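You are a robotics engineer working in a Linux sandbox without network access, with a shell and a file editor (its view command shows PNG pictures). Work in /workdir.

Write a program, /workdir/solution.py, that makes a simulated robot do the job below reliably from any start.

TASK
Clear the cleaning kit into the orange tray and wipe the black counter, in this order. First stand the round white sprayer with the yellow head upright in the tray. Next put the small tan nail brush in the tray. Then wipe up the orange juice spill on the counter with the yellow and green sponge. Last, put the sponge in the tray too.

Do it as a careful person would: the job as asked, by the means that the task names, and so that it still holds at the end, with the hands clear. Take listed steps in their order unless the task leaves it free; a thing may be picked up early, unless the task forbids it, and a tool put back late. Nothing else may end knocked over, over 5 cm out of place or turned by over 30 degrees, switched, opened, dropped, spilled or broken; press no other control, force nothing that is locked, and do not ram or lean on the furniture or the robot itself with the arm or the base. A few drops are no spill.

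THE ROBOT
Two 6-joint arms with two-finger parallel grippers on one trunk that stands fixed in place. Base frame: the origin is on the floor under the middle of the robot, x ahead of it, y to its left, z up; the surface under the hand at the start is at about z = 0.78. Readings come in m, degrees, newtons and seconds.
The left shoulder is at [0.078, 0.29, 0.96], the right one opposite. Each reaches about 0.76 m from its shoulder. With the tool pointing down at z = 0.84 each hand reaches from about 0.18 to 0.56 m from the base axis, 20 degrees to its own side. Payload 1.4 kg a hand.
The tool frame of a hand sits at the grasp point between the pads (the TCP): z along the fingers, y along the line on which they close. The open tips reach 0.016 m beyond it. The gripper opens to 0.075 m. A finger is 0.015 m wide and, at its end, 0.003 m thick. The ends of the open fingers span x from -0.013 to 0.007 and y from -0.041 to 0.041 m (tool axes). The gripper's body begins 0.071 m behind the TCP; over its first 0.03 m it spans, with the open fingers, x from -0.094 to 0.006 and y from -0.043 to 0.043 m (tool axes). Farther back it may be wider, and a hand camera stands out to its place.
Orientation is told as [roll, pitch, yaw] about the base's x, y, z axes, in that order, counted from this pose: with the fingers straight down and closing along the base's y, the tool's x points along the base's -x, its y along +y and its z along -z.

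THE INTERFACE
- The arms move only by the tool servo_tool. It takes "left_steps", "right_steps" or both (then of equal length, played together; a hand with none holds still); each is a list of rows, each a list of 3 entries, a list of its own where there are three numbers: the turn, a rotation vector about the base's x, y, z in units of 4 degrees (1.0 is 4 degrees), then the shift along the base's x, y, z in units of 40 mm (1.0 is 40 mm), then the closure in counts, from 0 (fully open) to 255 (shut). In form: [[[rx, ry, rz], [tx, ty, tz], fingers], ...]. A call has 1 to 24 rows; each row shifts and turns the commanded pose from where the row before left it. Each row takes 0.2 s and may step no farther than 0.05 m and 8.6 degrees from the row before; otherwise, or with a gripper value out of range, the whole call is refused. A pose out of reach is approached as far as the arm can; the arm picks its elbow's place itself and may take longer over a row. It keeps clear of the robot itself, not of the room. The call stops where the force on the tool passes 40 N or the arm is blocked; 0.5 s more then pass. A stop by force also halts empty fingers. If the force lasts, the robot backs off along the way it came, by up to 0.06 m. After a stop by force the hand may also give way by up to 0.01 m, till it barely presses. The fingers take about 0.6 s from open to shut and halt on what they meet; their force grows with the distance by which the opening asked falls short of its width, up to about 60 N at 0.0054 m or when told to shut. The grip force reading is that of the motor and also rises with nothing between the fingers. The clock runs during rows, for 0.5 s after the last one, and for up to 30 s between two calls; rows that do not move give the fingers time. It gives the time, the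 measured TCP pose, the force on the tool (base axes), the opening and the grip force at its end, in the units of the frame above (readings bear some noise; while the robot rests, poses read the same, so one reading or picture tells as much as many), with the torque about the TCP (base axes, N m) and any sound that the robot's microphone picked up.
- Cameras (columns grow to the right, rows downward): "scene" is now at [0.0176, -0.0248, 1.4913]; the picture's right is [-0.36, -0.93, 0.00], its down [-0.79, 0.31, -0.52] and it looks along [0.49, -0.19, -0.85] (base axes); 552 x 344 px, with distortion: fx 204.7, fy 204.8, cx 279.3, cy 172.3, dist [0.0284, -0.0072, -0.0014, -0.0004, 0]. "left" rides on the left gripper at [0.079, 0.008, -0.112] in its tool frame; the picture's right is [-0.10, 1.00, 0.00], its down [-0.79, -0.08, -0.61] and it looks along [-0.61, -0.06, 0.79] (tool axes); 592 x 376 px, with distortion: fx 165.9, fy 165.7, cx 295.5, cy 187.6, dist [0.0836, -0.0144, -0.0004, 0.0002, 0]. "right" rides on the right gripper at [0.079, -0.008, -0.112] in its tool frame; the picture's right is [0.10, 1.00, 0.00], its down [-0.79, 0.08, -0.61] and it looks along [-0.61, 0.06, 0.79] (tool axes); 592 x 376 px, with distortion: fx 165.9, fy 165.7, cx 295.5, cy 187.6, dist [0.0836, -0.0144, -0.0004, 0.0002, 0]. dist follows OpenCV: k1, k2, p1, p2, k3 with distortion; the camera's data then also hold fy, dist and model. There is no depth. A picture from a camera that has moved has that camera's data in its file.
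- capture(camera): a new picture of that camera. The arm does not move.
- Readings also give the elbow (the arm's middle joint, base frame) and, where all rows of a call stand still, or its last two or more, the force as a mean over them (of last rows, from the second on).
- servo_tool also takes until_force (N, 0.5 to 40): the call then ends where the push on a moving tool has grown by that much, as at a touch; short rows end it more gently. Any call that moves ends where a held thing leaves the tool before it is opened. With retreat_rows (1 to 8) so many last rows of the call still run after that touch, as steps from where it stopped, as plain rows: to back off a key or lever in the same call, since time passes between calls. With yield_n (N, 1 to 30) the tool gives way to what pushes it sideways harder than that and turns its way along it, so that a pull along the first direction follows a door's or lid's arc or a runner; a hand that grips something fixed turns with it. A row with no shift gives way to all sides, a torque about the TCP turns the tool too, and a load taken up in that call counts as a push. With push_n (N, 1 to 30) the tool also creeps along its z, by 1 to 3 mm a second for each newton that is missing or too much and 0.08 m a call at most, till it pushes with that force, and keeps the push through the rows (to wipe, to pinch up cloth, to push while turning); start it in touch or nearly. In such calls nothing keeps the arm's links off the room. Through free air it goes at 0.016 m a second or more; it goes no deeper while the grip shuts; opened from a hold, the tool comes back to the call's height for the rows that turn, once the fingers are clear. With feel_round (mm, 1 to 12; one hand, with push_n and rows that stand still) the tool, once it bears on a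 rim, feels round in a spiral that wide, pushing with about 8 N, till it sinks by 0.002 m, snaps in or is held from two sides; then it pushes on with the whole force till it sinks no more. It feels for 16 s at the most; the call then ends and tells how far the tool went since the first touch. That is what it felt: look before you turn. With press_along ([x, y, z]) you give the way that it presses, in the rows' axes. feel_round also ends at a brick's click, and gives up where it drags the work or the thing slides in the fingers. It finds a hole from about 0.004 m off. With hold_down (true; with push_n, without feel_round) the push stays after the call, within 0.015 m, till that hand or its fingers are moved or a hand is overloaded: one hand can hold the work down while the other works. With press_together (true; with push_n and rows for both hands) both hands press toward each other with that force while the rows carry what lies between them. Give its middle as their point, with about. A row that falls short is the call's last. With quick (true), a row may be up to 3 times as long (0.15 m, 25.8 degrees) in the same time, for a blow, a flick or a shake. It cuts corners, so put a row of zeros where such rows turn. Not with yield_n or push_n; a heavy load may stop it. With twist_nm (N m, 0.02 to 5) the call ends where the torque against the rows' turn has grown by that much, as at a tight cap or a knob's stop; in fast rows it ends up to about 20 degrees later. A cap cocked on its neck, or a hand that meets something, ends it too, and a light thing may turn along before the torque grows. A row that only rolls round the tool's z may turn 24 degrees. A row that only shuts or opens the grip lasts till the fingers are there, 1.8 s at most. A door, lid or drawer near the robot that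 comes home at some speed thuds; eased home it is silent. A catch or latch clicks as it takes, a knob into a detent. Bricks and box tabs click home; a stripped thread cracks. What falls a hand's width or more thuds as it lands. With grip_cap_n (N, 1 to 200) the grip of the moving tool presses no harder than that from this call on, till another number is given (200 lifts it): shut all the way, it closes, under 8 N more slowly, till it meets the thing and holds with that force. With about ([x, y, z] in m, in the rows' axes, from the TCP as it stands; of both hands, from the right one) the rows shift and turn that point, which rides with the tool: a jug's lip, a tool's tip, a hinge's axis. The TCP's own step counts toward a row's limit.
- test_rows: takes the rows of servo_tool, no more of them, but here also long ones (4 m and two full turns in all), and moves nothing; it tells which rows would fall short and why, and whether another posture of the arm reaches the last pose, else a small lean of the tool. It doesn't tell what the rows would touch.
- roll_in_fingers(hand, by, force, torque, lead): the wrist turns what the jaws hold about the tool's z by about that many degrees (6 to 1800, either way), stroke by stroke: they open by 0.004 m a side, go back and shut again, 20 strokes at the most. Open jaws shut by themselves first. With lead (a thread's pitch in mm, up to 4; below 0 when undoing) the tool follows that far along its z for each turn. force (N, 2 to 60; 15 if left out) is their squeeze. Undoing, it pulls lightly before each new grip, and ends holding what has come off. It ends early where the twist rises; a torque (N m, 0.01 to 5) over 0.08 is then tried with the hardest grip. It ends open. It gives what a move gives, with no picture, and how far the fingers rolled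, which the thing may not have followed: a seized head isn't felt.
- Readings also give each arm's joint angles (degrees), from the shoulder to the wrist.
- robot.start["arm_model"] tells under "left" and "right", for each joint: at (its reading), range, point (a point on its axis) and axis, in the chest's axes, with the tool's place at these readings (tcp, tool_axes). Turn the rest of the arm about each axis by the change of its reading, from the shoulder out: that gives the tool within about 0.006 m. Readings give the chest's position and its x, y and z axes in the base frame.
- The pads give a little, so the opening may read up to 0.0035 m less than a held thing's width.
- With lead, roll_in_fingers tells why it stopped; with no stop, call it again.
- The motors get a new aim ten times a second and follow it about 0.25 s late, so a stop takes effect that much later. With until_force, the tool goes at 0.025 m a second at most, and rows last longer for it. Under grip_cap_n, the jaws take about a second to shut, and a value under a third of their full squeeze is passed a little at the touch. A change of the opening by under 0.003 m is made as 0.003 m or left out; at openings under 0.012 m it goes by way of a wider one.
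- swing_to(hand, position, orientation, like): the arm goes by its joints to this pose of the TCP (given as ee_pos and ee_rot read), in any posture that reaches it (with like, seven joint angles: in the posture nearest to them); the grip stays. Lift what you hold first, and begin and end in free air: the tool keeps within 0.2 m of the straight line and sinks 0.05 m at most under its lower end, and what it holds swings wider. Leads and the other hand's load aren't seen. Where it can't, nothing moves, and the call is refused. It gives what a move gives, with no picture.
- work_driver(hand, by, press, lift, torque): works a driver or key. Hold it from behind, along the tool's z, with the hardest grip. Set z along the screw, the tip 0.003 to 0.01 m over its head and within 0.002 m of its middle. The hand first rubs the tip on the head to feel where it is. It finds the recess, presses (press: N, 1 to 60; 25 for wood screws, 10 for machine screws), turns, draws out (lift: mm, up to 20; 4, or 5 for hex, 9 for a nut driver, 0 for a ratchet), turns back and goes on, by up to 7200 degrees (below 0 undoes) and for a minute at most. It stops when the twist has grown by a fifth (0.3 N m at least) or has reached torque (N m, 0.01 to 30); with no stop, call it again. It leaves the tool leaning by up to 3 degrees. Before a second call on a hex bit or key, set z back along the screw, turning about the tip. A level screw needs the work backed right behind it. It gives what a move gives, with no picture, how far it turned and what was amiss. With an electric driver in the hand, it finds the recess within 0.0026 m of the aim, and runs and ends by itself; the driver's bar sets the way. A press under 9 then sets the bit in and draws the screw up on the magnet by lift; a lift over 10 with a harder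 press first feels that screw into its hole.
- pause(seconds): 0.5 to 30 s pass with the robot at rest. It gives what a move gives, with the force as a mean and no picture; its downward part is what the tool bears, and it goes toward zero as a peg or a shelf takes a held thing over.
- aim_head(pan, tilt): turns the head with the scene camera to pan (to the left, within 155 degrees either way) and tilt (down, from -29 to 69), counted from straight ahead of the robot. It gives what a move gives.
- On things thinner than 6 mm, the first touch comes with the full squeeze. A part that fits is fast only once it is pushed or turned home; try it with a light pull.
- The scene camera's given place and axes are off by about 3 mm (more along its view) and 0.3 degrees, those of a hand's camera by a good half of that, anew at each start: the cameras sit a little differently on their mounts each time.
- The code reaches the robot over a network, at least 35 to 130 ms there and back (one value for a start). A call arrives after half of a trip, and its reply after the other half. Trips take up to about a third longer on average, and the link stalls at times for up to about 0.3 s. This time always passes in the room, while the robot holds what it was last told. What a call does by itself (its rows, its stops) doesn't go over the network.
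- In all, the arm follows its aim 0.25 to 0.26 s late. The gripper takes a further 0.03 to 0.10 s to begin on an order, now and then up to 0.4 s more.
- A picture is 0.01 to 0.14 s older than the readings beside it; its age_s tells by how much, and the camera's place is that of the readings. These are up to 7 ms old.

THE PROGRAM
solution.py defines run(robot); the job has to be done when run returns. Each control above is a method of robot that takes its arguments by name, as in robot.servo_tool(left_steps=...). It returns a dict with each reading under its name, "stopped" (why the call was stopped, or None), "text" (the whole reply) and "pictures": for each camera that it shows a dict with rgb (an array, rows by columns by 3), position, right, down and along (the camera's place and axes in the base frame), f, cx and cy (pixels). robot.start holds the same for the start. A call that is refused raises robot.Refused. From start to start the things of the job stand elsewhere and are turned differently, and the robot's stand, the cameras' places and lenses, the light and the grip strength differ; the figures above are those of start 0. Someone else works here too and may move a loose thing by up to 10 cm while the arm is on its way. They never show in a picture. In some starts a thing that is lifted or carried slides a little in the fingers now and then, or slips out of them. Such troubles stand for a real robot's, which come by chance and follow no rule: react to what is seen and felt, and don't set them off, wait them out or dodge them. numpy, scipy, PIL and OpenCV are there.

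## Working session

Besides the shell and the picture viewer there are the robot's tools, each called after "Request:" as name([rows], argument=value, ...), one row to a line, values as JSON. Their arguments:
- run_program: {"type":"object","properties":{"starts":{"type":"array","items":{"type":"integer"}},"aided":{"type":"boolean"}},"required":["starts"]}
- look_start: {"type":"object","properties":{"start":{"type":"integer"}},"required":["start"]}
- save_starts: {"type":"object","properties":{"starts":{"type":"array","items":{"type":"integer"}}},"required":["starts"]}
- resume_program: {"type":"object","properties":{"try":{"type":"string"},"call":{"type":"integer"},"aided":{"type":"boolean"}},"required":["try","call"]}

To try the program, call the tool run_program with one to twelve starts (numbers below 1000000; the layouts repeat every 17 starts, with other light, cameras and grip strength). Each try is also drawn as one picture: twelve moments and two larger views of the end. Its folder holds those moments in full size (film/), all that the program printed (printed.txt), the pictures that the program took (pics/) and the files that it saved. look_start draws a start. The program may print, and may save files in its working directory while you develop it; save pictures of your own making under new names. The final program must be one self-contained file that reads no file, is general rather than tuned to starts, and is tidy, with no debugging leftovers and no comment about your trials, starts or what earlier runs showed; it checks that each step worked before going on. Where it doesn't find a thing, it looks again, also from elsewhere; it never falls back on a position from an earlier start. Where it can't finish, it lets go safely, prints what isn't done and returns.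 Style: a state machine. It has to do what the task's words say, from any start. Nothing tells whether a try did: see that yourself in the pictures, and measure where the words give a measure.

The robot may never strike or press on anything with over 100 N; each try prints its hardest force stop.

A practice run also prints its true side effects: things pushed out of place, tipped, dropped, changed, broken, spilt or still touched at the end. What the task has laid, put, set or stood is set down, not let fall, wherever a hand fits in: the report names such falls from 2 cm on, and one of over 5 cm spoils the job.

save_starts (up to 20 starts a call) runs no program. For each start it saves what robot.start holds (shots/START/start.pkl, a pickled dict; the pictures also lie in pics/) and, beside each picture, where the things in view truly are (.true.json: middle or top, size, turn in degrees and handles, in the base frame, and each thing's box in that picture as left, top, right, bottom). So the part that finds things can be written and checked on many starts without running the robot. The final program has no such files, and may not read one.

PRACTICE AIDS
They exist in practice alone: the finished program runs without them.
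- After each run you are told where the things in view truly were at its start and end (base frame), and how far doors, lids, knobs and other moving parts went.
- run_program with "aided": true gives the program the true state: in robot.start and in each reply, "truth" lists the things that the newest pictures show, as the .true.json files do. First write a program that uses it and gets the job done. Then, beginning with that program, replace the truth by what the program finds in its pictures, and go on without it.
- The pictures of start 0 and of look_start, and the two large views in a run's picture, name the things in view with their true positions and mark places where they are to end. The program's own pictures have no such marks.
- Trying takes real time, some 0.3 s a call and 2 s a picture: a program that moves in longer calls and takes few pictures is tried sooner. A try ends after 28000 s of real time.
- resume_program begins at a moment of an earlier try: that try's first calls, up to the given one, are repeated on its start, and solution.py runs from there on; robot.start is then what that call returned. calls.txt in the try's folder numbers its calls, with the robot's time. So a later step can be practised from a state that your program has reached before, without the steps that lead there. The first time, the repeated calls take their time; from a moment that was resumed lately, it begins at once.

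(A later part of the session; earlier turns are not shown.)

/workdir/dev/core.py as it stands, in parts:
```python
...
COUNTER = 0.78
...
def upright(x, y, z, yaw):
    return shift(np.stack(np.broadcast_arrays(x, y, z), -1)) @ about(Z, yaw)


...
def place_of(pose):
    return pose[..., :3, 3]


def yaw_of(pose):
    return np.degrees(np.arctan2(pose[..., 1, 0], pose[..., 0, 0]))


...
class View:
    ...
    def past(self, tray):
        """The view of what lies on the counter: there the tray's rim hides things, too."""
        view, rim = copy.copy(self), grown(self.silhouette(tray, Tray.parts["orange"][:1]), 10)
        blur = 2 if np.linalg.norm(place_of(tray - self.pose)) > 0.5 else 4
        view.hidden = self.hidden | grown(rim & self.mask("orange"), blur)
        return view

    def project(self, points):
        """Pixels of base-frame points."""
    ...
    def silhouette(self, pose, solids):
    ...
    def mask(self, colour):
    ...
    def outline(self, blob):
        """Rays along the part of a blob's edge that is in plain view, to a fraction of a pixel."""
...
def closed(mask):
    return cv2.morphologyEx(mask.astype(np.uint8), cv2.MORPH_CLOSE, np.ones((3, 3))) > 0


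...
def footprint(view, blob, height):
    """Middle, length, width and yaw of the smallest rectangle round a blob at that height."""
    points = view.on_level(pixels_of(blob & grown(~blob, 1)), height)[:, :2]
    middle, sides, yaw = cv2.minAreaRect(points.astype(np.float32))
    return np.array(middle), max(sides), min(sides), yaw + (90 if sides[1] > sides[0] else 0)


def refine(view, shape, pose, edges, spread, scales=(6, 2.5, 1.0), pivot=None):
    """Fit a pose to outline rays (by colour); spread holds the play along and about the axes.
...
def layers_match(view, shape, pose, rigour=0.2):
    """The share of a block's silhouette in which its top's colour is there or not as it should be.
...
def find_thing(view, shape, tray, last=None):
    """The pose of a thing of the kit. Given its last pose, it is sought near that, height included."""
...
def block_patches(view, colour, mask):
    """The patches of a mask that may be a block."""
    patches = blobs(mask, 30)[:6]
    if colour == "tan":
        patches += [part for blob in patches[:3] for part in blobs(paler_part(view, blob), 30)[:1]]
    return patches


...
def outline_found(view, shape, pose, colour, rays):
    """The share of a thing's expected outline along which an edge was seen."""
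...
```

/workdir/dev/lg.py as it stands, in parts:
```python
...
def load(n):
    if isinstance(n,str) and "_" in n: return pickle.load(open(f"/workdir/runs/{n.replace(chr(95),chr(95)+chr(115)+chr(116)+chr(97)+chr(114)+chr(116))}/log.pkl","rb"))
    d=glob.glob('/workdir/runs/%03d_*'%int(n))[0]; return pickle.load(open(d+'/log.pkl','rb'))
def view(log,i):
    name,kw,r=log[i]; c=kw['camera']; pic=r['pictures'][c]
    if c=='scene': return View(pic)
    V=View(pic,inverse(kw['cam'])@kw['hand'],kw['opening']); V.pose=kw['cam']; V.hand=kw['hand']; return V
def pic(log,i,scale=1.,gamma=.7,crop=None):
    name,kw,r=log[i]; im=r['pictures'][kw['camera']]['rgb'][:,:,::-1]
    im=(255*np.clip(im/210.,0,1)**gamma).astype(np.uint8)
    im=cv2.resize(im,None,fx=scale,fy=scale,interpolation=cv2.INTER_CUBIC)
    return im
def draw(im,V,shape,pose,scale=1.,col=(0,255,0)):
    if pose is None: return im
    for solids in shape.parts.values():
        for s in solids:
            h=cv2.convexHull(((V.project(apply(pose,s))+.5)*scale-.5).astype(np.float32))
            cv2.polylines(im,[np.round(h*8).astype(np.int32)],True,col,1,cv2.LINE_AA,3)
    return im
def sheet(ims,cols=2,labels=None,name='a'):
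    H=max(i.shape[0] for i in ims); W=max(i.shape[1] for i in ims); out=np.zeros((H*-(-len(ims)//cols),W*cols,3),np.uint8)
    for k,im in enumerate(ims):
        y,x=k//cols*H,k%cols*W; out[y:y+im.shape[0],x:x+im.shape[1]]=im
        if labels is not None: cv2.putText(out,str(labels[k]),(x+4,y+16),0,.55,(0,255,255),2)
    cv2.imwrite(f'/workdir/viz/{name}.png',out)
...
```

View /workdir/viz/a.png

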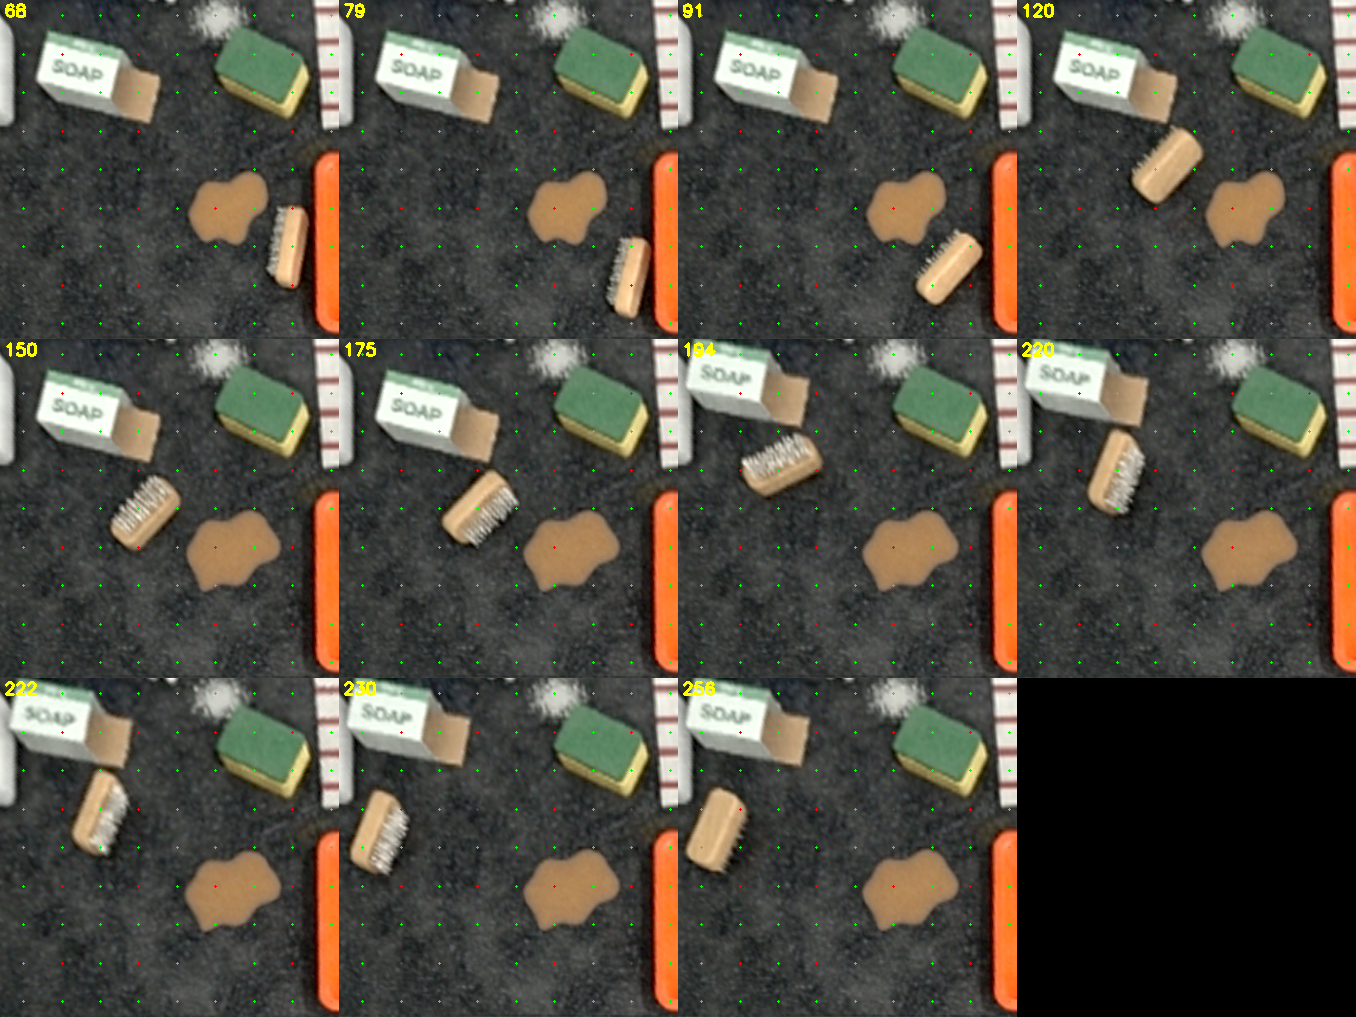

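View /workdir/viz/b.png

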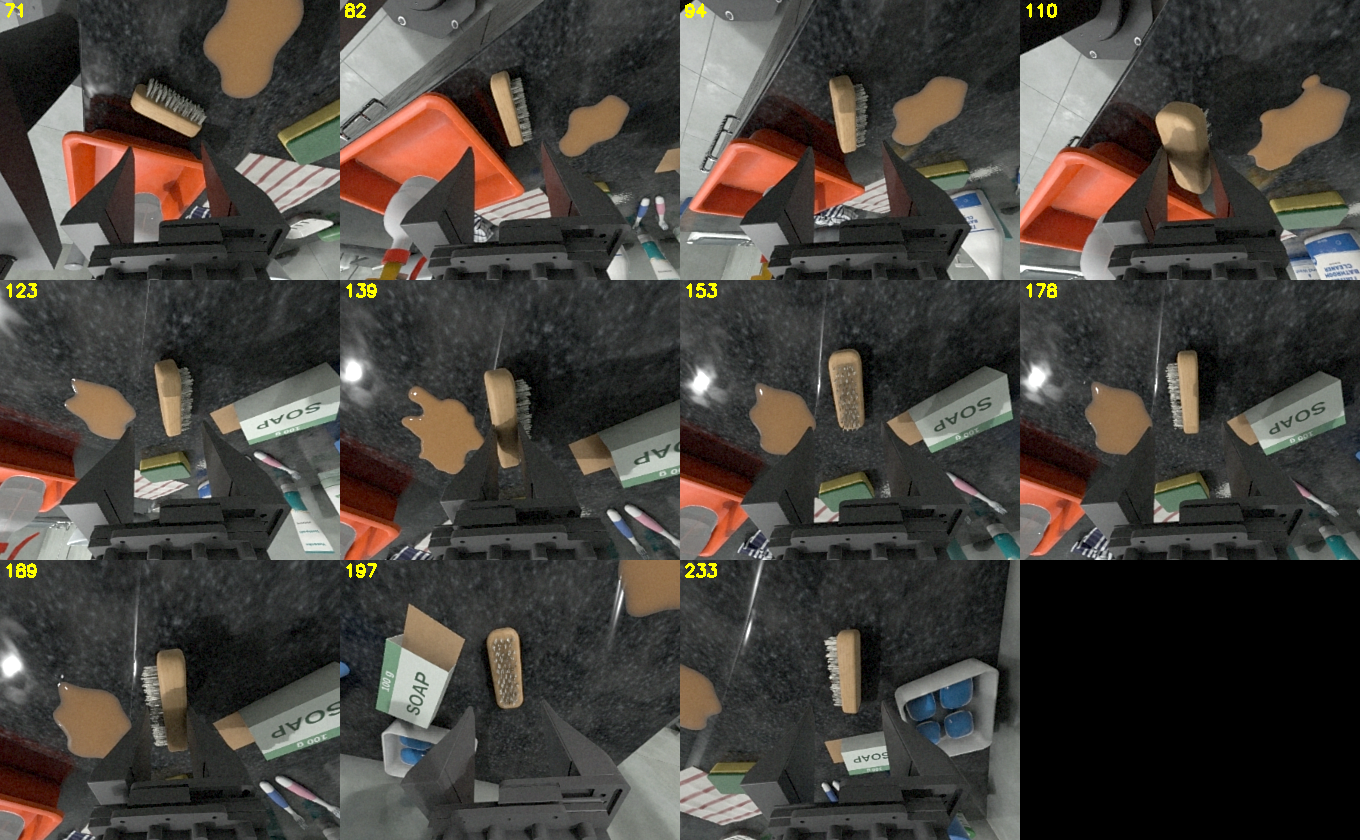

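```bash
cd /workdir; for f in runs/0{20,21,27,31,32,33,34,35,37,39,41,42,44,45}_*/; do if grep -q "SETBACK.*\(left the tool\|not in the hand\)" $f/trace.txt; then echo "== $f"; grep -B3 "SETBACK.*\(left the tool\|not in the hand\)" $f/trace.txt | grep "left the tool\|SETBACK\|STATE" | cut -c1-130; grep "STATE choose" $f/trace.txt | grep -o "'[A-Za-z]*On[A-Za-z]*'" | tr '\n' ' '; tail -1 $f/printed.txt; fi; done; ls -d runs/0{20,21,27,31,32,33,34,35,37,39,41,42,44,45}_* | wc -l; grep -l "put_back" runs/0{20,21,27,31,32,33,34,35,37,39,41,42,44,45}_*/trace.txt
```

```text
== runs/021_start11011/
STATE stow Brush {'Tray': '(0.413 -0.029 0.780 y90 t0)', 'Sprayer': '(0.448 -0.095 0.784 y25 t0)', 'Brush': '(0.306 0.185 0.780 y6
  #62 t83.2 servo l x13  [0.331, 0.1611, 0.9098] [0.9, -20.5, -106.1] [0.8, 0.4, -0.4] 0.0 44.9 stopped in row 5 (left hand): the 
SETBACK stopped in row 5 (left hand): the held thing left the tool; the commanded pose is now the measured one
Done: the counter is wiped and the kit is in the tray.
== runs/021_start12012/
STATE stow Brush {'Tray': '(0.471 -0.024 0.780 y90 t0)', 'Sprayer': '(0.499 -0.087 0.784 y24 t0)', 'Brush': '(0.362 0.182 0.780 y1
  #62 t84.2 servo l x13  [0.3878, 0.1377, 0.9115] [-4.4, -19.7, -68.8] [0.4, -0.3, -0.7] 0.0 41.6 stopped in row 6 (left hand): th
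SETBACK stopped in row 6 (left hand): the held thing left the tool; the commanded pose is now the measured one
Done: the counter is wiped and the kit is in the tray.
== runs/021_start3003/
STATE stow Brush {'Tray': '(0.422 -0.036 0.780 y90 t0)', 'Sprayer': '(0.458 -0.104 0.784 y27 t0)', 'Brush': '(0.329 0.242 0.780 y1
  #63 t88.7 servo l x18  [0.3464, 0.2352, 0.8705] [0.8, -13.3, 4.4] [-0.4, -0.3, 0.0] 0.0 34.4 stopped in row 5 (left hand): the h
SETBACK stopped in row 5 (left hand): the held thing left the tool; the commanded pose is now the measured one
Not done: put the nail brush in the tray; wipe up the juice; put the sponge in the tray
== runs/027_start31009/
STATE stow Sprayer {'Tray': '(0.438 0.011 0.780 y80 t0)', 'Brush': '(0.353 0.326 0.780 y108 t0)', 'Sponge': '(0.617 0.265 0.780 y1
  #29 t38.2 servo r x16  [0.4649, -0.2167, 1.0448] [-2.7, -29.5, 75.1] [-0.8, -0.3, 0.1] 0.0 40.9 stopped in row 4 (right hand): t
SETBACK stopped in row 4 (right hand): the held thing left the tool; the commanded pose is now the measured one
Done: the counter is wiped and the kit is in the tray.
== runs/031_start42004/
STATE set_aside Sprayer {'Tray': '(0.351 -0.039 0.780 y85 t0)', 'Brush': '(0.268 0.281 0.780 y67 t0)', 'Sponge': '(0.555 0.195 0.7
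  #30 t45.6 servo r x4  [0.3635, -0.2775, 0.9955] [-5.1, -31.0, 80.4] [1.1, -0.5, -1.0] 0.0 39.6 stopped in row 4 (right hand): th
SETBACK stopped in row 4 (right hand): the held thing left the tool; the commanded pose is now the measured one
Done: the counter is wiped and the kit is in the tray.
== runs/032_start53003/
  #71 t105.6 servo l x4  [0.2786, 0.2045, 0.8341] [-0.2, -20.6, -112.9] [1.0, -0.9, -2.4] 0.0 18.5 stopped in row 4 (left hand): t
SETBACK stopped in row 4 (left hand): the held thing left the tool; the commanded pose is now the measured one
Done: the counter is wiped and the kit is in the tray.
== runs/032_start53007/
  #60 t83.6 servo l x4  [0.3562, 0.325, 0.8362] [4.1, -20.5, -75.3] [-3.0, -0.7, -0.6] 0.0 39.8 stopped in row 4 (left hand): the 
SETBACK stopped in row 4 (left hand): the held thing left the tool; the commanded pose is now the measured one
Done: the counter is wiped and the kit is in the tray.
== runs/034_start75031/
STATE stow Brush {'Tray': '(0.473 -0.030 0.780 y90 t0)', 'Sprayer': '(0.511 -0.097 0.784 y33 t0)', 'Sponge': '(0.709 0.195 0.780 y
  #62 t83.6 servo l x13  [0.3791, 0.1552, 0.9124] [-3.3, -20.4, -68.3] [0.7, 0.3, -0.6] 0.0 39.9 stopped in row 5 (left hand): the
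SETBACK stopped in row 5 (left hand): the held thing left the tool; the commanded pose is now the measured one
Not done: put the nail brush in the tray; wipe up the juice; put the sponge in the tray
== runs/034_start75048/
SETBACK the sprayer is not in the hand
Done: the counter is wiped and the kit is in the tray.
== runs/037_start86010/
STATE set_aside Sprayer {'Tray': '(0.374 -0.026 0.780 y90 t0)', 'Brush': '(0.281 0.254 0.780 y169 t0)', 'Sponge': '(0.551 0.260 0.
  #30 t43.6 servo r x4  [0.3621, -0.2735, 1.0068] [-6.1, -33.2, 78.4] [1.4, -0.1, -0.6] 0.0 40.5 stopped in row 4 (right hand): th
SETBACK stopped in row 4 (right hand): the held thing left the tool; the commanded pose is now the measured one
Done: the counter is wiped and the kit is in the tray.
== runs/037_start86012/
  #60 t80.3 servo l x4  [0.2909, 0.3211, 0.8354] [0.5, -21.1, -61.5] [-0.1, -0.6, 0.7] 0.0 44.1 stopped in row 4 (left hand): the 
SETBACK stopped in row 4 (left hand): the held thing left the tool; the commanded pose is now the measured one
Done: the counter is wiped and the kit is in the tray.
== runs/041_start15/
SETBACK the sprayer is not in the hand
Done: the counter is wiped and the kit is in the tray.
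== runs/042_start15/
STATE stow Brush {'Tray': '(0.428 -0.033 0.780 y90 t0)', 'Sprayer': '(0.469 -0.104 0.784 y27 t0)', 'Sponge': '(0.608 0.250 0.780 y
  #137 t221.4 servo l x24  [0.4355, 0.1429, 0.9092] [-4.8, -8.9, 51.0] [-1.1, 1.7, -0.6] 0.0 39.0 stopped in row 6 (left hand): th
SETBACK stopped in row 6 (left hand): the held thing left the tool; the commanded pose is now the measured one
'BrushOnSide' Done: the counter is wiped and the kit is in the tray.
== runs/045_start108004/
  #64 t92.8 servo l x24  [0.3617, 0.1972, 0.915] [2.8, -15.0, -28.0] [-0.7, 0.5, -0.6] 0.0 41.4 stopped in row 22 (left hand): the
SETBACK stopped in row 22 (left hand): the held thing left the tool; the commanded pose is now the measured one
STATE set_aside BrushOnSide {'Tray': '(0.332 0.019 0.780 y90 t0)', 'Sprayer': '(0.372 -0.046 0.784 y30 t0)', 'Sponge': '(0.564 0.2
  #190 t281.4 servo l x24  [0.4425, 0.3815, 0.9443] [7.0, -0.3, -52.1] [-3.4, 0.0, -1.2] 0.0 42.1 stopped in row 6 (left hand): th
SETBACK stopped in row 6 (left hand): the held thing left the tool; the commanded pose is now the measured one
'BrushOnBack' 'BrushOnSide' 'BrushOnBack' 'BrushOnSide' Done: the counter is wiped and the kit is in the tray.
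152
runs/039_start97007/trace.txt
runs/041_start15/trace.txt
runs/042_start5/trace.txt
```

```bash
cd /workdir; grep -n -B32 -A14 "SETBACK" runs/045_start108003/trace.txt | sed "s/'Sprayer': '([^)]*)', //; s/ 0.780 / /g; s/ t0)/)/g" | cut -c1-200
```

```text
121-  #75 capture left
122-    look_closely Sponge(0.612 0.200 0.773 y67)
123-    plan_nudge ['(0.556 0.232 0.798 y173 t150)', '(0.619 0.247 0.798 y173 t150)']
124-  #76 t106.3 servo l x4  [0.5956, 0.2231, 0.9007] [-3.4, -30.4, -55.8] [0.5, -0.3, 0.8] 0.0 40.4  
125-  #77 t108.8 servo l x10  [0.5154, 0.2371, 0.8468] [2.0, -22.6, -8.0] [-1.4, -0.1, -3.3] 0.0 40.3  
126-  #78 t109.8 servo l x2  [0.5367, 0.233, 0.8678] [1.9, -26.1, -8.4] [-8.9, 1.5, -0.8] 0.0 40.1   err -13.6 -0.8 -4.7
127-  #79 t110.8 servo l x2  [0.5278, 0.2359, 0.8567] [2.2, -24.9, -8.1] [2.3, -1.1, 0.4] 0.0 40.6   err -0.0 0.9 0.8
128-  #80 t113.1 servo l x9  [0.5601, 0.2315, 0.7975] [2.0, -24.1, -8.3] [-7.4, 2.1, 1.3] 0.0 39.9   err 1.7 0.7 -1.3
129-  #81 t116.1 servo l x12  [0.628, 0.244, 0.7997] [1.8, -24.8, -8.2] [-13.5, 1.3, 0.8] 0.0 40.1   err -3.5 0.4 -1.0
130-  #82 t117.0 servo l x2  [0.6126, 0.2427, 0.7897] [1.8, -24.5, -8.0] [4.7, -0.2, -1.1] 0.0 39.9   err 4.0 1.4 6.3
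131-  #83 t119.0 servo l x7  [0.5802, 0.2427, 0.8615] [1.8, -24.5, -8.3] [11.0, -0.4, 0.2] 0.0 40.1   err -4.3 -2.8 -2.0
132-STATE survey Sponge {'Tray': '(0.463 -0.023 y90)', 'Brush': '(0.442 -0.039 0.784 y120)'} juice 329 cpu 11.9
133-  #84 t123.0 servo l x17  [0.2529, 0.4458, 1.0371] [1.8, -7.0, 39.2] [1.9, 0.7, 1.8] 0.0 40.8  
134-  #85 capture scene
135-    find_tray (0.469 -0.036 y90)
136-STATE choose Sponge {'Tray': '(0.469 -0.036 y90)', 'Brush': '(0.442 -0.039 0.784 y120)', 'Sponge': '(0.634 0.189 y33)'} juice 333 cpu 12.2
137-    plan_grips []
138-    plan_grips lean 50 roll 2 yaw 176
139-STATE reach Sponge {'Tray': '(0.469 -0.036 y90)', 'Brush': '(0.442 -0.039 0.784 y120)', 'Sponge': '(0.634 0.189 y33)'} juice 333 cpu 12.2
140-  #86 t124.5 servo l x1  [0.2517, 0.445, 1.037] [1.9, -6.6, 39.2] [2.8, 1.4, 2.5] 0.0745 0.0  
141-    plan_grips lean 50 roll 2 yaw 176
142-  #87 t128.9 servo l x19  [0.596, 0.1557, 0.8501] [13.6, -46.7, 21.2] [-6.1, 2.9, -0.2] 0.0745 0.1  
143-  #88 capture left
144-    look_closely Sponge(0.633 0.195 0.778 y33)
145-STATE grasp Sponge {'Tray': '(0.469 -0.036 y90)', 'Brush': '(0.442 -0.039 0.784 y120)', 'Sponge': '(0.633 0.195 y33)'} juice 333 cpu 12.5
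146-  #89 t130.4 servo l x3  [0.6129, 0.1783, 0.8322] [12.8, -47.3, 23.3] [-3.0, -0.3, 2.5] 0.0745 0.0   err -3.8 2.0 -1.4
147-  #90 t131.1 servo l x1  [0.6126, 0.1752, 0.831] [13.6, -46.7, 22.6] [-7.1, 4.0, 1.2] 0.0745 0.0   err -1.5 -0.6 -2.0
148-  #91 capture left
149-    look_closely Sponge(0.636 0.196 0.776 y34)
150-  #92 t132.6 servo l x2  [0.6165, 0.1764, 0.8296] [13.4, -46.3, 22.5] [-9.5, 2.7, 5.3] 0.0745 0.1   err -3.4 -0.5 -8.7
151-  #93 t133.4 servo l x1  [0.6171, 0.1765, 0.8299] [13.2, -46.5, 22.6] [-9.4, 3.8, 9.5] 0.0745 0.0   err -4.1 -0.7 -8.5
152-  #94 t134.2 servo l x1  [0.634, 0.175, 0.8327] [8.3, -48.9, 27.5] [-11.7, 4.8, 9.6] 0.0745 0.0   err -16.2 -10.6 -1.3
153:SETBACK the left hand does not get where it should
154-STATE recover Sponge {'Tray': '(0.469 -0.036 y90)', 'Brush': '(0.442 -0.039 0.784 y120)', 'Sponge': '(0.636 0.196 y34)'} juice 333 cpu 13.0
155-  #95 t135.5 servo l x4  [0.634, 0.1749, 0.8329] [8.2, -48.9, 27.5] [-6.8, 1.5, 9.5] 0.0745 0.0  
156-  #96 t137.3 servo l x6  [0.5784, 0.1577, 0.839] [13.0, -48.3, 25.4] [6.9, -4.6, -0.9] 0.0745 0.0   err 32.8 15.4 23.1
157-STATE survey Sponge {'Tray': '(0.469 -0.036 y90)', 'Brush': '(0.442 -0.039 0.784 y120)', 'Sponge': '(0.636 0.196 y34)'} juice 333 cpu 13.0
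158-  #97 t141.7 servo l x19  [0.259, 0.4425, 1.0421] [2.1, -7.6, 38.7] [2.8, 1.3, 1.9] 0.0745 0.1  
159-  #98 capture scene
160-    find_tray (0.473 -0.047 y92)
161-STATE choose Sponge {'Tray': '(0.473 -0.047 y92)', 'Brush': '(0.446 -0.052 0.784 y122)', 'Sponge': '(0.634 0.189 y34)'} juice 333 cpu 13.3
162-    plan_grips []
163-    plan_grips lean 45 roll -2 yaw -177
164-STATE reach Sponge {'Tray': '(0.473 -0.047 y92)', 'Brush': '(0.446 -0.052 0.784 y122)', 'Sponge': '(0.634 0.189 y34)'} juice 333 cpu 13.4
165-  #99 t142.8 servo l x1  [0.2589, 0.4425, 1.042] [2.1, -7.5, 38.7] [2.5, 0.4, 1.5] 0.0745 0.0  
166-    plan_grips lean 45 roll -2 yaw -177
167-  #100 t147.0 servo l x18  [0.5987, 0.1762, 0.8642] [-11.2, -26.3, 38.3] [-8.6, 3.3, 0.3] 0.0745 0.1  
```

```bash
cd /workdir/dev; cat > t87.py <<'E'
from lg import *
import core
log=load('045_108004'); ims=[];L=[]
T=[s for e in log[:70] for n,s in e[1].get('states',[])][-1]['things']['Tray']
for i,near in ((71,(.34,.2)),(94,(.307,.219)),(97,(.307,.219)),(123,(.436,.371)),(126,(.436,.371)),(178,(.433,.385)),(68,(.34,.2)),(91,(.307,.219)),(120,(.436,.371))):
    V=view(log,i); shape=BrushOnSide; colour='tan'; res=[]
    for blob in map(hull_of,block_patches(V,colour,closed(V.mask(colour)))):
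        middle,length,_,yaw=footprint(V,blob,COUNTER+.018); rays=V.outline(blob)
        if np.linalg.norm(middle-near)>.04 or len(rays)<20: continue
        for extra in (0,180):
            pose,_=refine(V,shape,upright(*middle,COUNTER,yaw+extra),{colour:rays},(.03,.03,0,0,0,30))
            region=V.silhouette(pose,shape.parts[colour])&~V.hidden
            overlap=(region&blob).sum()/((region|blob)&~V.hidden).sum(); fit=overlap*(1+outline_found(V,shape,pose,colour,rays))/2
            br=V.silhouette(pose,[shape.layers['white']])&~region&~V.hidden
            print(i,'y%.0f'%yaw_of(pose),place_of(pose)[:2],'fit %.2f lm1 %.2f lm %.2f'%(fit,layers_match(V,shape,pose,1.),layers_match(V,shape,pose)),'bristle px',br.sum(),'white %.2f rough %.2f val %.0f'%(V.mask('white')[br].mean(),V.mask('rough')[br].mean(),np.mean(V.value[br])))
            s=2.5 if log[i][1]['camera']!='scene' else 6
            class B: parts={'a':list(shape.layers.values())}
            im=draw(pic(log,i,s),V,B,pose,s); c=V.project(np.array([[*near,.8]]))[0]
            ims.append(cv2.getRectSubPix(im,(230,260),tuple(map(float,c*s)))); L.append('%d y%.0f'%(i,yaw_of(pose)))
        break
    f=find_thing(V,Brush,T,None if log[i][1]['camera']=='scene' else upright(*near,COUNTER,0)); print('   flat',f is not None and (place_of(f),layers_match(V.past(T),Brush,f)))
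sheet(ims,6,L)
E
python3 t87.py 2>&1 | grep -v Warn
```

```text
71 y170 [0.3403 0.2041] fit 0.72 lm1 0.53 lm 0.83 bristle px 687 white 0.08 rough 1.00 val 35
71 y-10 [0.338  0.1908] fit 0.72 lm1 0.48 lm 0.63 bristle px 479 white 0.00 rough 1.00 val 9
   flat False
94 y139 [0.316 0.229] fit 0.84 lm1 0.58 lm 0.81 bristle px 780 white 0.02 rough 1.00 val 41
94 y-41 [0.3072 0.2188] fit 0.84 lm1 0.59 lm 0.82 bristle px 744 white 0.00 rough 1.00 val 21
   flat (array([0.3687, 0.2841, 0.7842]), np.float64(0.5754039952835456))
97 y140 [0.3153 0.2293] fit 0.81 lm1 0.58 lm 0.80 bristle px 806 white 0.02 rough 1.00 val 43
97 y-40 [0.3067 0.2189] fit 0.81 lm1 0.61 lm 0.84 bristle px 740 white 0.00 rough 1.00 val 18
   flat False
123 y138 [0.445 0.381] fit 0.87 lm1 0.56 lm 0.78 bristle px 809 white 0.08 rough 1.00 val 44
123 y-42 [0.4361 0.3709] fit 0.87 lm1 0.57 lm 0.81 bristle px 750 white 0.00 rough 0.98 val 28
   flat False
126 y139 [0.4453 0.3809] fit 0.81 lm1 0.54 lm 0.76 bristle px 779 white 0.01 rough 1.00 val 42
126 y-41 [0.4365 0.3707] fit 0.81 lm1 0.59 lm 0.83 bristle px 738 white 0.00 rough 1.00 val 23
   flat False
178 y135 [0.4428 0.395 ] fit 0.94 lm1 0.49 lm 0.76 bristle px 803 white 0.00 rough 1.00 val 6
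178 y-45 [0.4332 0.3854] fit 0.94 lm1 0.79 lm 0.86 bristle px 784 white 0.70 rough 1.00 val 77
   flat False
68 y173 [0.3427 0.2051] fit 0.84 lm1 0.59 lm 0.76 bristle px 121 white 0.16 rough 1.00 val 36
68 y-7 [0.3411 0.1917] fit 0.85 lm1 0.32 lm 0.48 bristle px 125 white 0.00 rough 1.00 val 21
   flat (array([0.3393, 0.1922, 0.78  ]), np.float64(0.6914141414141415))
91 y138 [0.3172 0.2252] fit 0.66 lm1 0.87 lm 0.96 bristle px 122 white 0.01 rough 1.00 val 54
91 y-42 [0.3081 0.2151] fit 0.66 lm1 0.50 lm 0.64 bristle px 129 white 0.00 rough 1.00 val 18
   flat (array([0.3124, 0.2205, 0.78  ]), np.float64(0.8404255319148937))
120 y138 [0.448  0.3787] fit 0.82 lm1 0.87 lm 0.94 bristle px 80 white 0.00 rough 1.00 val 38
120 y-42 [0.439  0.3687] fit 0.82 lm1 0.43 lm 0.53 bristle px 89 white 0.00 rough 1.00 val 20
   flat (array([0.4407, 0.3714, 0.78  ]), np.float64(0.8795081967213115))
```

View /workdir/viz/a.png

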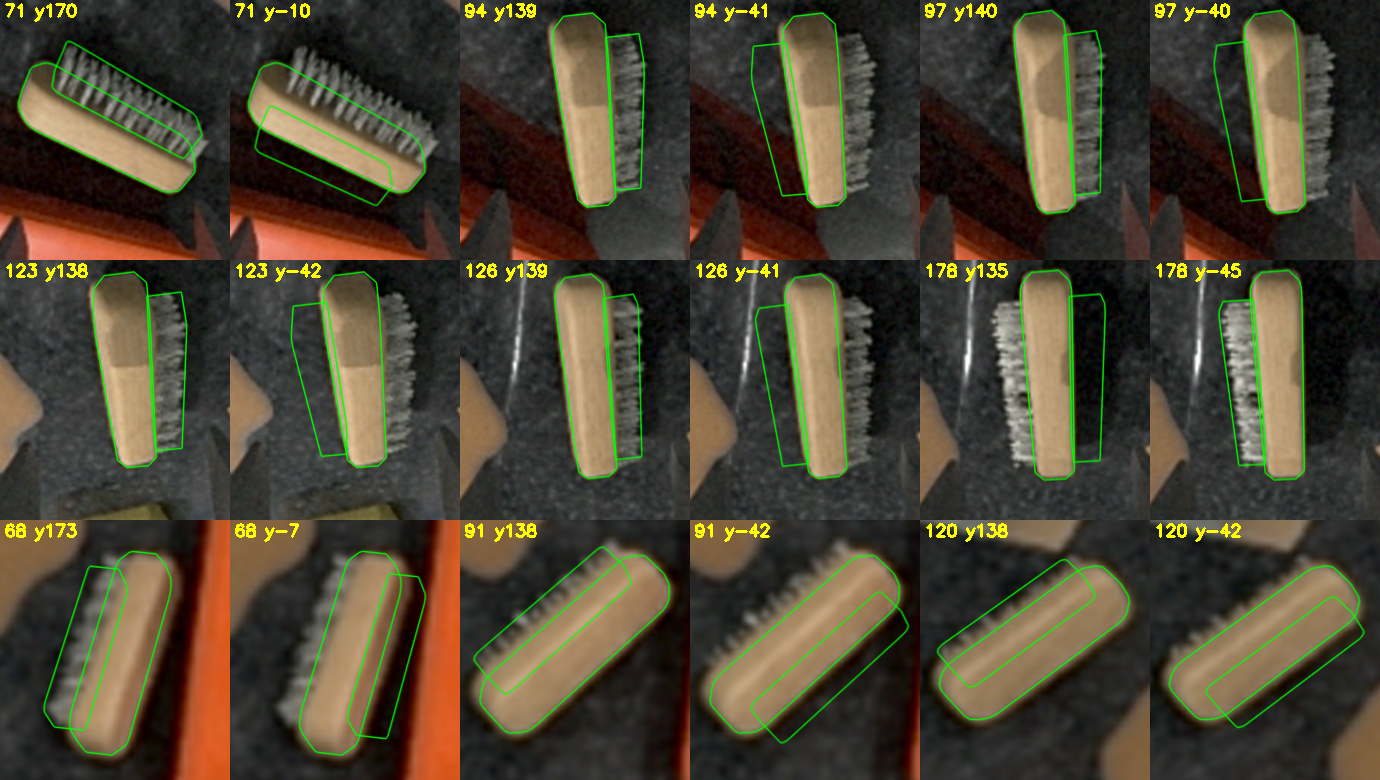

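```bash
cd /workdir && wc -l src/*.py && cat src/10_geometry.py src/20_shapes.py
```

```text
  164 src/10_geometry.py
  180 src/20_shapes.py
  515 src/30_vision.py
  234 src/40_arm.py
  345 src/50_plans.py
  414 src/60_job.py
 1852 total
"""Clear the cleaning kit into the orange tray and wipe the juice off the counter.

A state machine (class Job) does the four steps in order and looks at the result of each.
Things are found by fitting their outlines in the pictures. The tray also serves as the target
against which the arms' joint readings are calibrated. Lengths are in metres, angles in degrees,
and a pose is a 4 x 4 matrix in the base frame; most functions also take stacks of poses.
"""
import copy
import itertools
import re
from collections import Counter

import cv2
import numpy as np
from scipy.ndimage import distance_transform_edt, gaussian_filter1d, map_coordinates
from scipy.spatial.transform import Rotation

COUNTER = 0.78
X, Y, Z = np.eye(3)


class Setback(Exception):
    """A step did not go as planned and has to be tried again."""


# ---------------------------------------------------------------- geometry

def unit(v):
    return v / (np.linalg.norm(v, axis=-1, keepdims=True) + 1e-12)


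def wrap(angle, period=360.0):
    return (angle + period / 2) % period - period / 2


def shift(offset):
    offset = np.asarray(offset, float)
    pose = np.tile(np.eye(4), offset.shape[:-1] + (1, 1))
    pose[..., :3, 3] = offset
    return pose


def turn(rotvec):
    rotvec = np.asarray(rotvec, float)
    pose = np.tile(np.eye(4), rotvec.shape[:-1] + (1, 1))
    matrices = Rotation.from_rotvec(rotvec.reshape(-1, 3), degrees=True).as_matrix()
    pose[..., :3, :3] = matrices.reshape(rotvec.shape[:-1] + (3, 3))
    return pose


def about(axis, angle):
    return turn(np.multiply.outer(angle, axis))


def upright(x, y, z, yaw):
    return shift(np.stack(np.broadcast_arrays(x, y, z), -1)) @ about(Z, yaw)


def tool_turn(heading, lean=0.0, roll=0.0):
    """Fingers down, their tips swung toward the heading by lean, the camera behind them."""
    return about(Z, heading) @ about(X, roll) @ about(Y, 180.0 - np.asarray(lean))


def place_of(pose):
    return pose[..., :3, 3]


def yaw_of(pose):
    return np.degrees(np.arctan2(pose[..., 1, 0], pose[..., 0, 0]))


def inverse(pose):
    return np.linalg.inv(pose)


def apply(pose, points):
    return points @ np.swapaxes(pose[..., :3, :3], -1, -2) + pose[..., None, :3, 3]


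def difference(start, end):
    """The rotation vector and the shift that lead from one pose to another."""
    rotation = Rotation.from_matrix(end[:3, :3] @ start[:3, :3].T)
    return rotation.as_rotvec(degrees=True), place_of(end) - place_of(start)


def displaced(pose, rotvec, offset):
    """The pose turned about its own origin and shifted, both in the base's axes."""
    return shift(place_of(pose) + offset) @ turn(rotvec) @ shift(-place_of(pose)) @ pose


def between(start, end, step, step_angle=5.0):
    """Evenly spaced poses on the straight way after start, up to end."""
    rotvec, offset = difference(start, end)
    count = int(max(1, np.ceil(np.linalg.norm(offset) / step),
                    np.ceil(np.linalg.norm(rotvec) / step_angle)))
    share = np.arange(1, count + 1)[:, None] / count
    return displaced(start, share * rotvec, share * offset)


def raised(pose, height):
    return shift(Z * height) @ pose


def standing(pose, height=COUNTER):
    return upright(pose[0, 3], pose[1, 3], height, yaw_of(pose))


def aligned(pose, like):
    """A block looks the same turned by half a turn: take the turn that is nearer to a known pose."""
    return pose if pose[:3, 0] @ like[:3, 0] >= 0 else pose @ about(Z, 180.0)


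def differ(first, second, length, angle):
    rotvec, offset = difference(first, second)
    return np.linalg.norm(offset) > length or np.linalg.norm(rotvec) > angle


def grid(*ranges):
    """All combinations of the ranges, as one array for each."""
    return np.array(list(itertools.product(*ranges)), float).T


def corners(xs, ys, zs):
    return grid(xs, ys, zs).T


def slab(length, width, radius, *heights):
    """The outline of a rounded rectangle at each of the heights."""
    angle = np.radians(np.add.outer([0, 90, 180, 270], np.linspace(0, 90, 5)))
    x = np.array([[1], [-1], [-1], [1]]) * (length / 2 - radius) + radius * np.cos(angle)
    y = np.array([[1], [1], [-1], [-1]]) * (width / 2 - radius) + radius * np.sin(angle)
    return np.vstack([np.c_[x.ravel(), y.ravel(), np.full(x.size, z)] for z in heights])


def lathe(*profile):
    """Rings round the z axis, each given as (radius, height)."""
    angle = np.linspace(0, 2 * np.pi, 20, endpoint=False)
    return np.vstack([np.c_[r * np.cos(angle), r * np.sin(angle), np.full(20, z)]
                      for r, z in profile])


def box_distance(points, low, high):
    """Signed distance of points from an axis-parallel box."""
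    out = np.array([np.maximum(a - p, p - b) for p, a, b in zip(np.moveaxis(points, -1, 0), low, high)])
    return np.sqrt((np.maximum(out, 0) ** 2).sum(0)) + np.minimum(out.max(0), 0)


def robust_fit(residuals, spread, scales, start=None):
    """Parameters, expected within spread of zero, that bring most residuals (pixels) to zero."""
    spread = np.asarray(spread, float)
    x = np.zeros(len(spread)) if start is None else start / spread
    steps = np.eye(len(x)) * 1e-3
    for scale in scales:
        for _ in range(6):
            r = residuals(x * spread)
            slope = np.stack([(residuals((x + s) * spread) - r) * 1e3 for s in steps], 1)
            weighted = slope.T * (0.5 / (1 + (r / scale) ** 2) ** 2)
            change = np.linalg.solve(weighted @ slope + np.eye(len(x)), -weighted @ r - x)
            x = x + change
            if np.abs(change).max() < 0.003:
                break
    return x * spread, residuals(x * spread)


# ---------------------------------------------------------------- shapes
# A thing's frame lies in the middle of its underside, x along its length (or its nozzle).
# "parts" gives, for each colour, the convex solids that make up its outline. "width" is the opening
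# of the fingers that hold it, "give" how far it may be squashed, and "approach" where the hand
# comes from, in the tool's frame.

class Tray:
    name = "tray"
    floor, rim = 0.004, 0.058
    brim = 0.027   # how far the rim reaches out beyond the floor
    half_floor = np.array([0.112, 0.080])
    parts = {"orange": [
        np.vstack([slab(0.276, 0.213, 0.021, 0.0485, 0.0535), slab(0.265, 0.202, 0.016, rim)]),
        np.vstack([slab(0.222, 0.163, 0.011, 0.0005), slab(0.260, 0.194, 0.011, 0.052)])]}

    @classmethod
    def beside(cls, points):
        """Signed distance from the floor's outline, as seen from above."""
        return box_distance(points[..., :2], -cls.half_floor, cls.half_floor)

    @classmethod
    def distance(cls, points):
        """Signed distance from the walls and the rim."""
        out, height = cls.beside(points), points[..., 2]
        flare = 0.014 * np.clip(height / 0.05, 0, 1)
        wall = np.maximum(np.maximum(flare - out, out - flare - 0.005), height - cls.rim)
        lip = box_distance(np.stack([out, height], -1), [0.014, 0.048], [cls.brim, cls.rim])
        return np.minimum(wall, lip)


def in_tray(pose, tray):
    return bool(Tray.beside(place_of(inverse(tray) @ pose)) < 0)


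class Block:
    """A box-like thing of two "layers", its top first, that is taken across its width."""
    approach, headroom = shift([0, 0, -0.07]), 0.0
    best_lean, tumbled, symmetric = 20, False, True

    @classmethod
    def distance(cls, points):
        return box_distance(points, cls.size * [-0.5, -0.5, 0], cls.size * [0.5, 0.5, 1])

    @classmethod
    def skin(cls):
        return corners(np.linspace(-0.5, 0.5, 7), (-0.5, 0, 0.5), (0, 1)) * cls.size

    @classmethod
    def rolled(cls, angle):
        """The block's pose when it is rolled about its length by the angle and rests on a surface."""
        pose = about(X, angle) @ shift(-Z * cls.size[2] / 2)
        return raised(pose, -apply(pose, np.vstack(list(cls.layers.values())))[:, 2].min())

    @classmethod
    def rolled_layers(cls, angle):
        return {colour: apply(cls.rolled(angle), solid) for colour, solid in cls.layers.items()}


class Brush(Block):
    name = "nail brush"
    size = np.array([0.095, 0.036, 0.034])
    width, grip_opening, give = 0.036, 0.0, 0.0
    approach_opening, release_opening, fingertips_at = 0.062, 0.048, 0.008
    layers = {"tan": np.vstack([slab(0.0946, 0.0356, 0.012, 0.018, 0.0295),
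                                slab(0.0866, 0.0276, 0.008, 0.0135, 0.034)]),
              "white": slab(0.074, 0.024, 0.004, 0.0, 0.0135)}
    parts = {"tan": [layers["tan"]]}


class BrushOnSide(Brush):
    """A block that has tumbled is taken by its upper edge; on its side, its top faces along y."""
    size, layers = Brush.size[[0, 2, 1]], Brush.rolled_layers(-90)
    parts = {"tan": [layers["tan"]]}
    best_lean, tumbled, symmetric, fingertips_at = 0, True, False, 0.02


class BrushOnBack(Brush):
    layers = Brush.rolled_layers(180)
    parts = {"tan": [layers["tan"]]}
    best_lean, tumbled, fingertips_at = 0, True, 0.02


class Sponge(Block):
    name = "sponge"
    size = np.array([0.094, 0.064, 0.032])
    width, grip_opening, give = 0.041, 0.041, 0.006
    approach_opening, release_opening, fingertips_at = 0.075, 0.075, 0.009
    layers = {"green": slab(0.0905, 0.062, 0.003, 0.023, 0.031),
              "yellow": slab(0.0905, 0.062, 0.003, 0.0, 0.023)}
    parts = {"sponge": [slab(0.0905, 0.062, 0.003, 0.002, 0.0295)]}


class SpongeOnSide(Sponge):
    size, layers = Sponge.size[[0, 2, 1]], Sponge.rolled_layers(-90)
    parts = {"sponge": [np.vstack(list(layers.values()))]}
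    width, grip_opening, approach_opening, release_opening = 0.02, 0.02, 0.06, 0.05
    best_lean, tumbled, symmetric, fingertips_at = 0, True, False, 0.042


class SpongeOnBack(Sponge):
    layers = Sponge.rolled_layers(180)
    best_lean, tumbled, fingertips_at = 0, True, 0.016


class BrushTop(Brush):
    """In the tray the sides take on its orange, and only the top keeps its own colour."""
    parts = {"tan": [np.vstack([slab(0.0946, 0.0356, 0.012, 0.027), slab(0.0866, 0.0276, 0.008, 0.034)])]}


class SpongeTop(Sponge):
    parts = {"green": [slab(0.0905, 0.062, 0.003, 0.026, 0.031)]}


TUMBLED = {Brush: (BrushOnSide, BrushOnBack), Sponge: (SpongeOnSide, SpongeOnBack)}


class Sprayer:
    name, tumbled, symmetric = "sprayer", False, False
    width, grip_opening, give = 0.02, 0.0, 0.0
    approach_opening, release_opening = 0.06, 0.05
    approach, headroom = shift([0.04, 0, -0.045]), 0.035
    profile = ((0.036, 0), (0.040, 0.015), (0.044, 0.05), (0.0435, 0.065), (0.040, 0.08),
               (0.032, 0.097), (0.021, 0.109), (0.013, 0.114))
    head = np.array([[x, y, z] for y in (-0.0075, 0.0075) for x, z in (
        (-0.023, 0.163), (-0.022, 0.175), (-0.003, 0.189), (0.047, 0.188), (0.047, 0.174),
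        (0.005, 0.164))])
    parts = {"yellow": [head, lathe((0.0098, 0.143), (0.0098, 0.166))],
             "white": [lathe(*profile), lathe((0.013, 0.11), (0.013, 0.125))]}

    @classmethod
    def distance(cls, points):
        off_axis = np.hypot(points[..., 0], points[..., 1])
        along = points[..., 2] - np.clip(points[..., 2], 0.02, 0.07)
        return np.min([np.hypot(off_axis, along) - 0.045,
                       box_distance(points, [-0.016, -0.016, 0.11], [0.016, 0.016, 0.145]),
                       box_distance(points, [-0.024, -0.01, 0.143], [0.058, 0.01, 0.19]),
                       box_distance(points, [0.025, -0.006, 0.112], [0.066, 0.006, 0.17])], 0)

    @classmethod
    def skin(cls):
        return np.vstack([lathe(*cls.profile[:6]), cls.head, [[0.066, 0, 0.114], [0.058, 0, 0.18]]])


class Gripper:
    """The hand's shape in its tool frame."""
    widest = 0.075
    # Cross-sections of a finger: z, x of its back and front edges, thickness.
    finger = np.array([[0.016, -0.008, 0.007, 0.003], [-0.005, -0.022, 0.008, 0.007],
                       [-0.045, -0.051, 0.011, 0.018], [-0.066, -0.060, 0.010, 0.024]])

    @classmethod
    def solids(cls, opening):
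        """The convex solids that hide part of the hand camera's picture."""
        half = opening / 2
        solids = [corners((-0.094, 0.006), (-0.048, 0.048), (-0.085, -0.06)),
                  corners((-0.075, -0.014), (-0.03, 0.03), (-0.18, -0.07)),
                  corners((-0.094, 0.01), (-half - 0.024, half + 0.024), (-0.07, -0.06))]
        for side in (-1, 1):
            solids.append(np.vstack([corners((back, front), (side * half, side * (half + t)), (z,))
                                     for z, back, front, t in cls.finger]))
        return solids

    @classmethod
    def fingers(cls, opening):
        depth = np.linspace(-0.016, 0.056, 10)
        back, front, thick = (np.interp(depth, -cls.finger[:, 0], cls.finger[:, k]) for k in (1, 2, 3))
        return np.vstack([corners((b, (b + f) / 2, f), side * (opening / 2 + np.array([0, t])), (-d,))
                          for d, b, f, t in zip(depth, back, front, thick) for side in (-1, 1)])

    @classmethod
    def body(cls, opening):
        half = max(0.048, opening / 2 + 0.024)
        return np.vstack([
            corners(np.linspace(-0.094, 0.01, 6), np.linspace(-half, half, 7), (-0.058,)),
            corners((-0.094, -0.044, 0.006), (-0.045, 0, 0.045), (-0.08, -0.10)),
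            corners((-0.074, -0.014), (-0.025, 0.025), (-0.125, -0.15)),
            corners((0.02, 0.045), (-0.012, 0.012), (-0.116,)),
            corners((0.071, 0.086, 0.101), (-0.021, 0.021), (-0.136, -0.107))])
```

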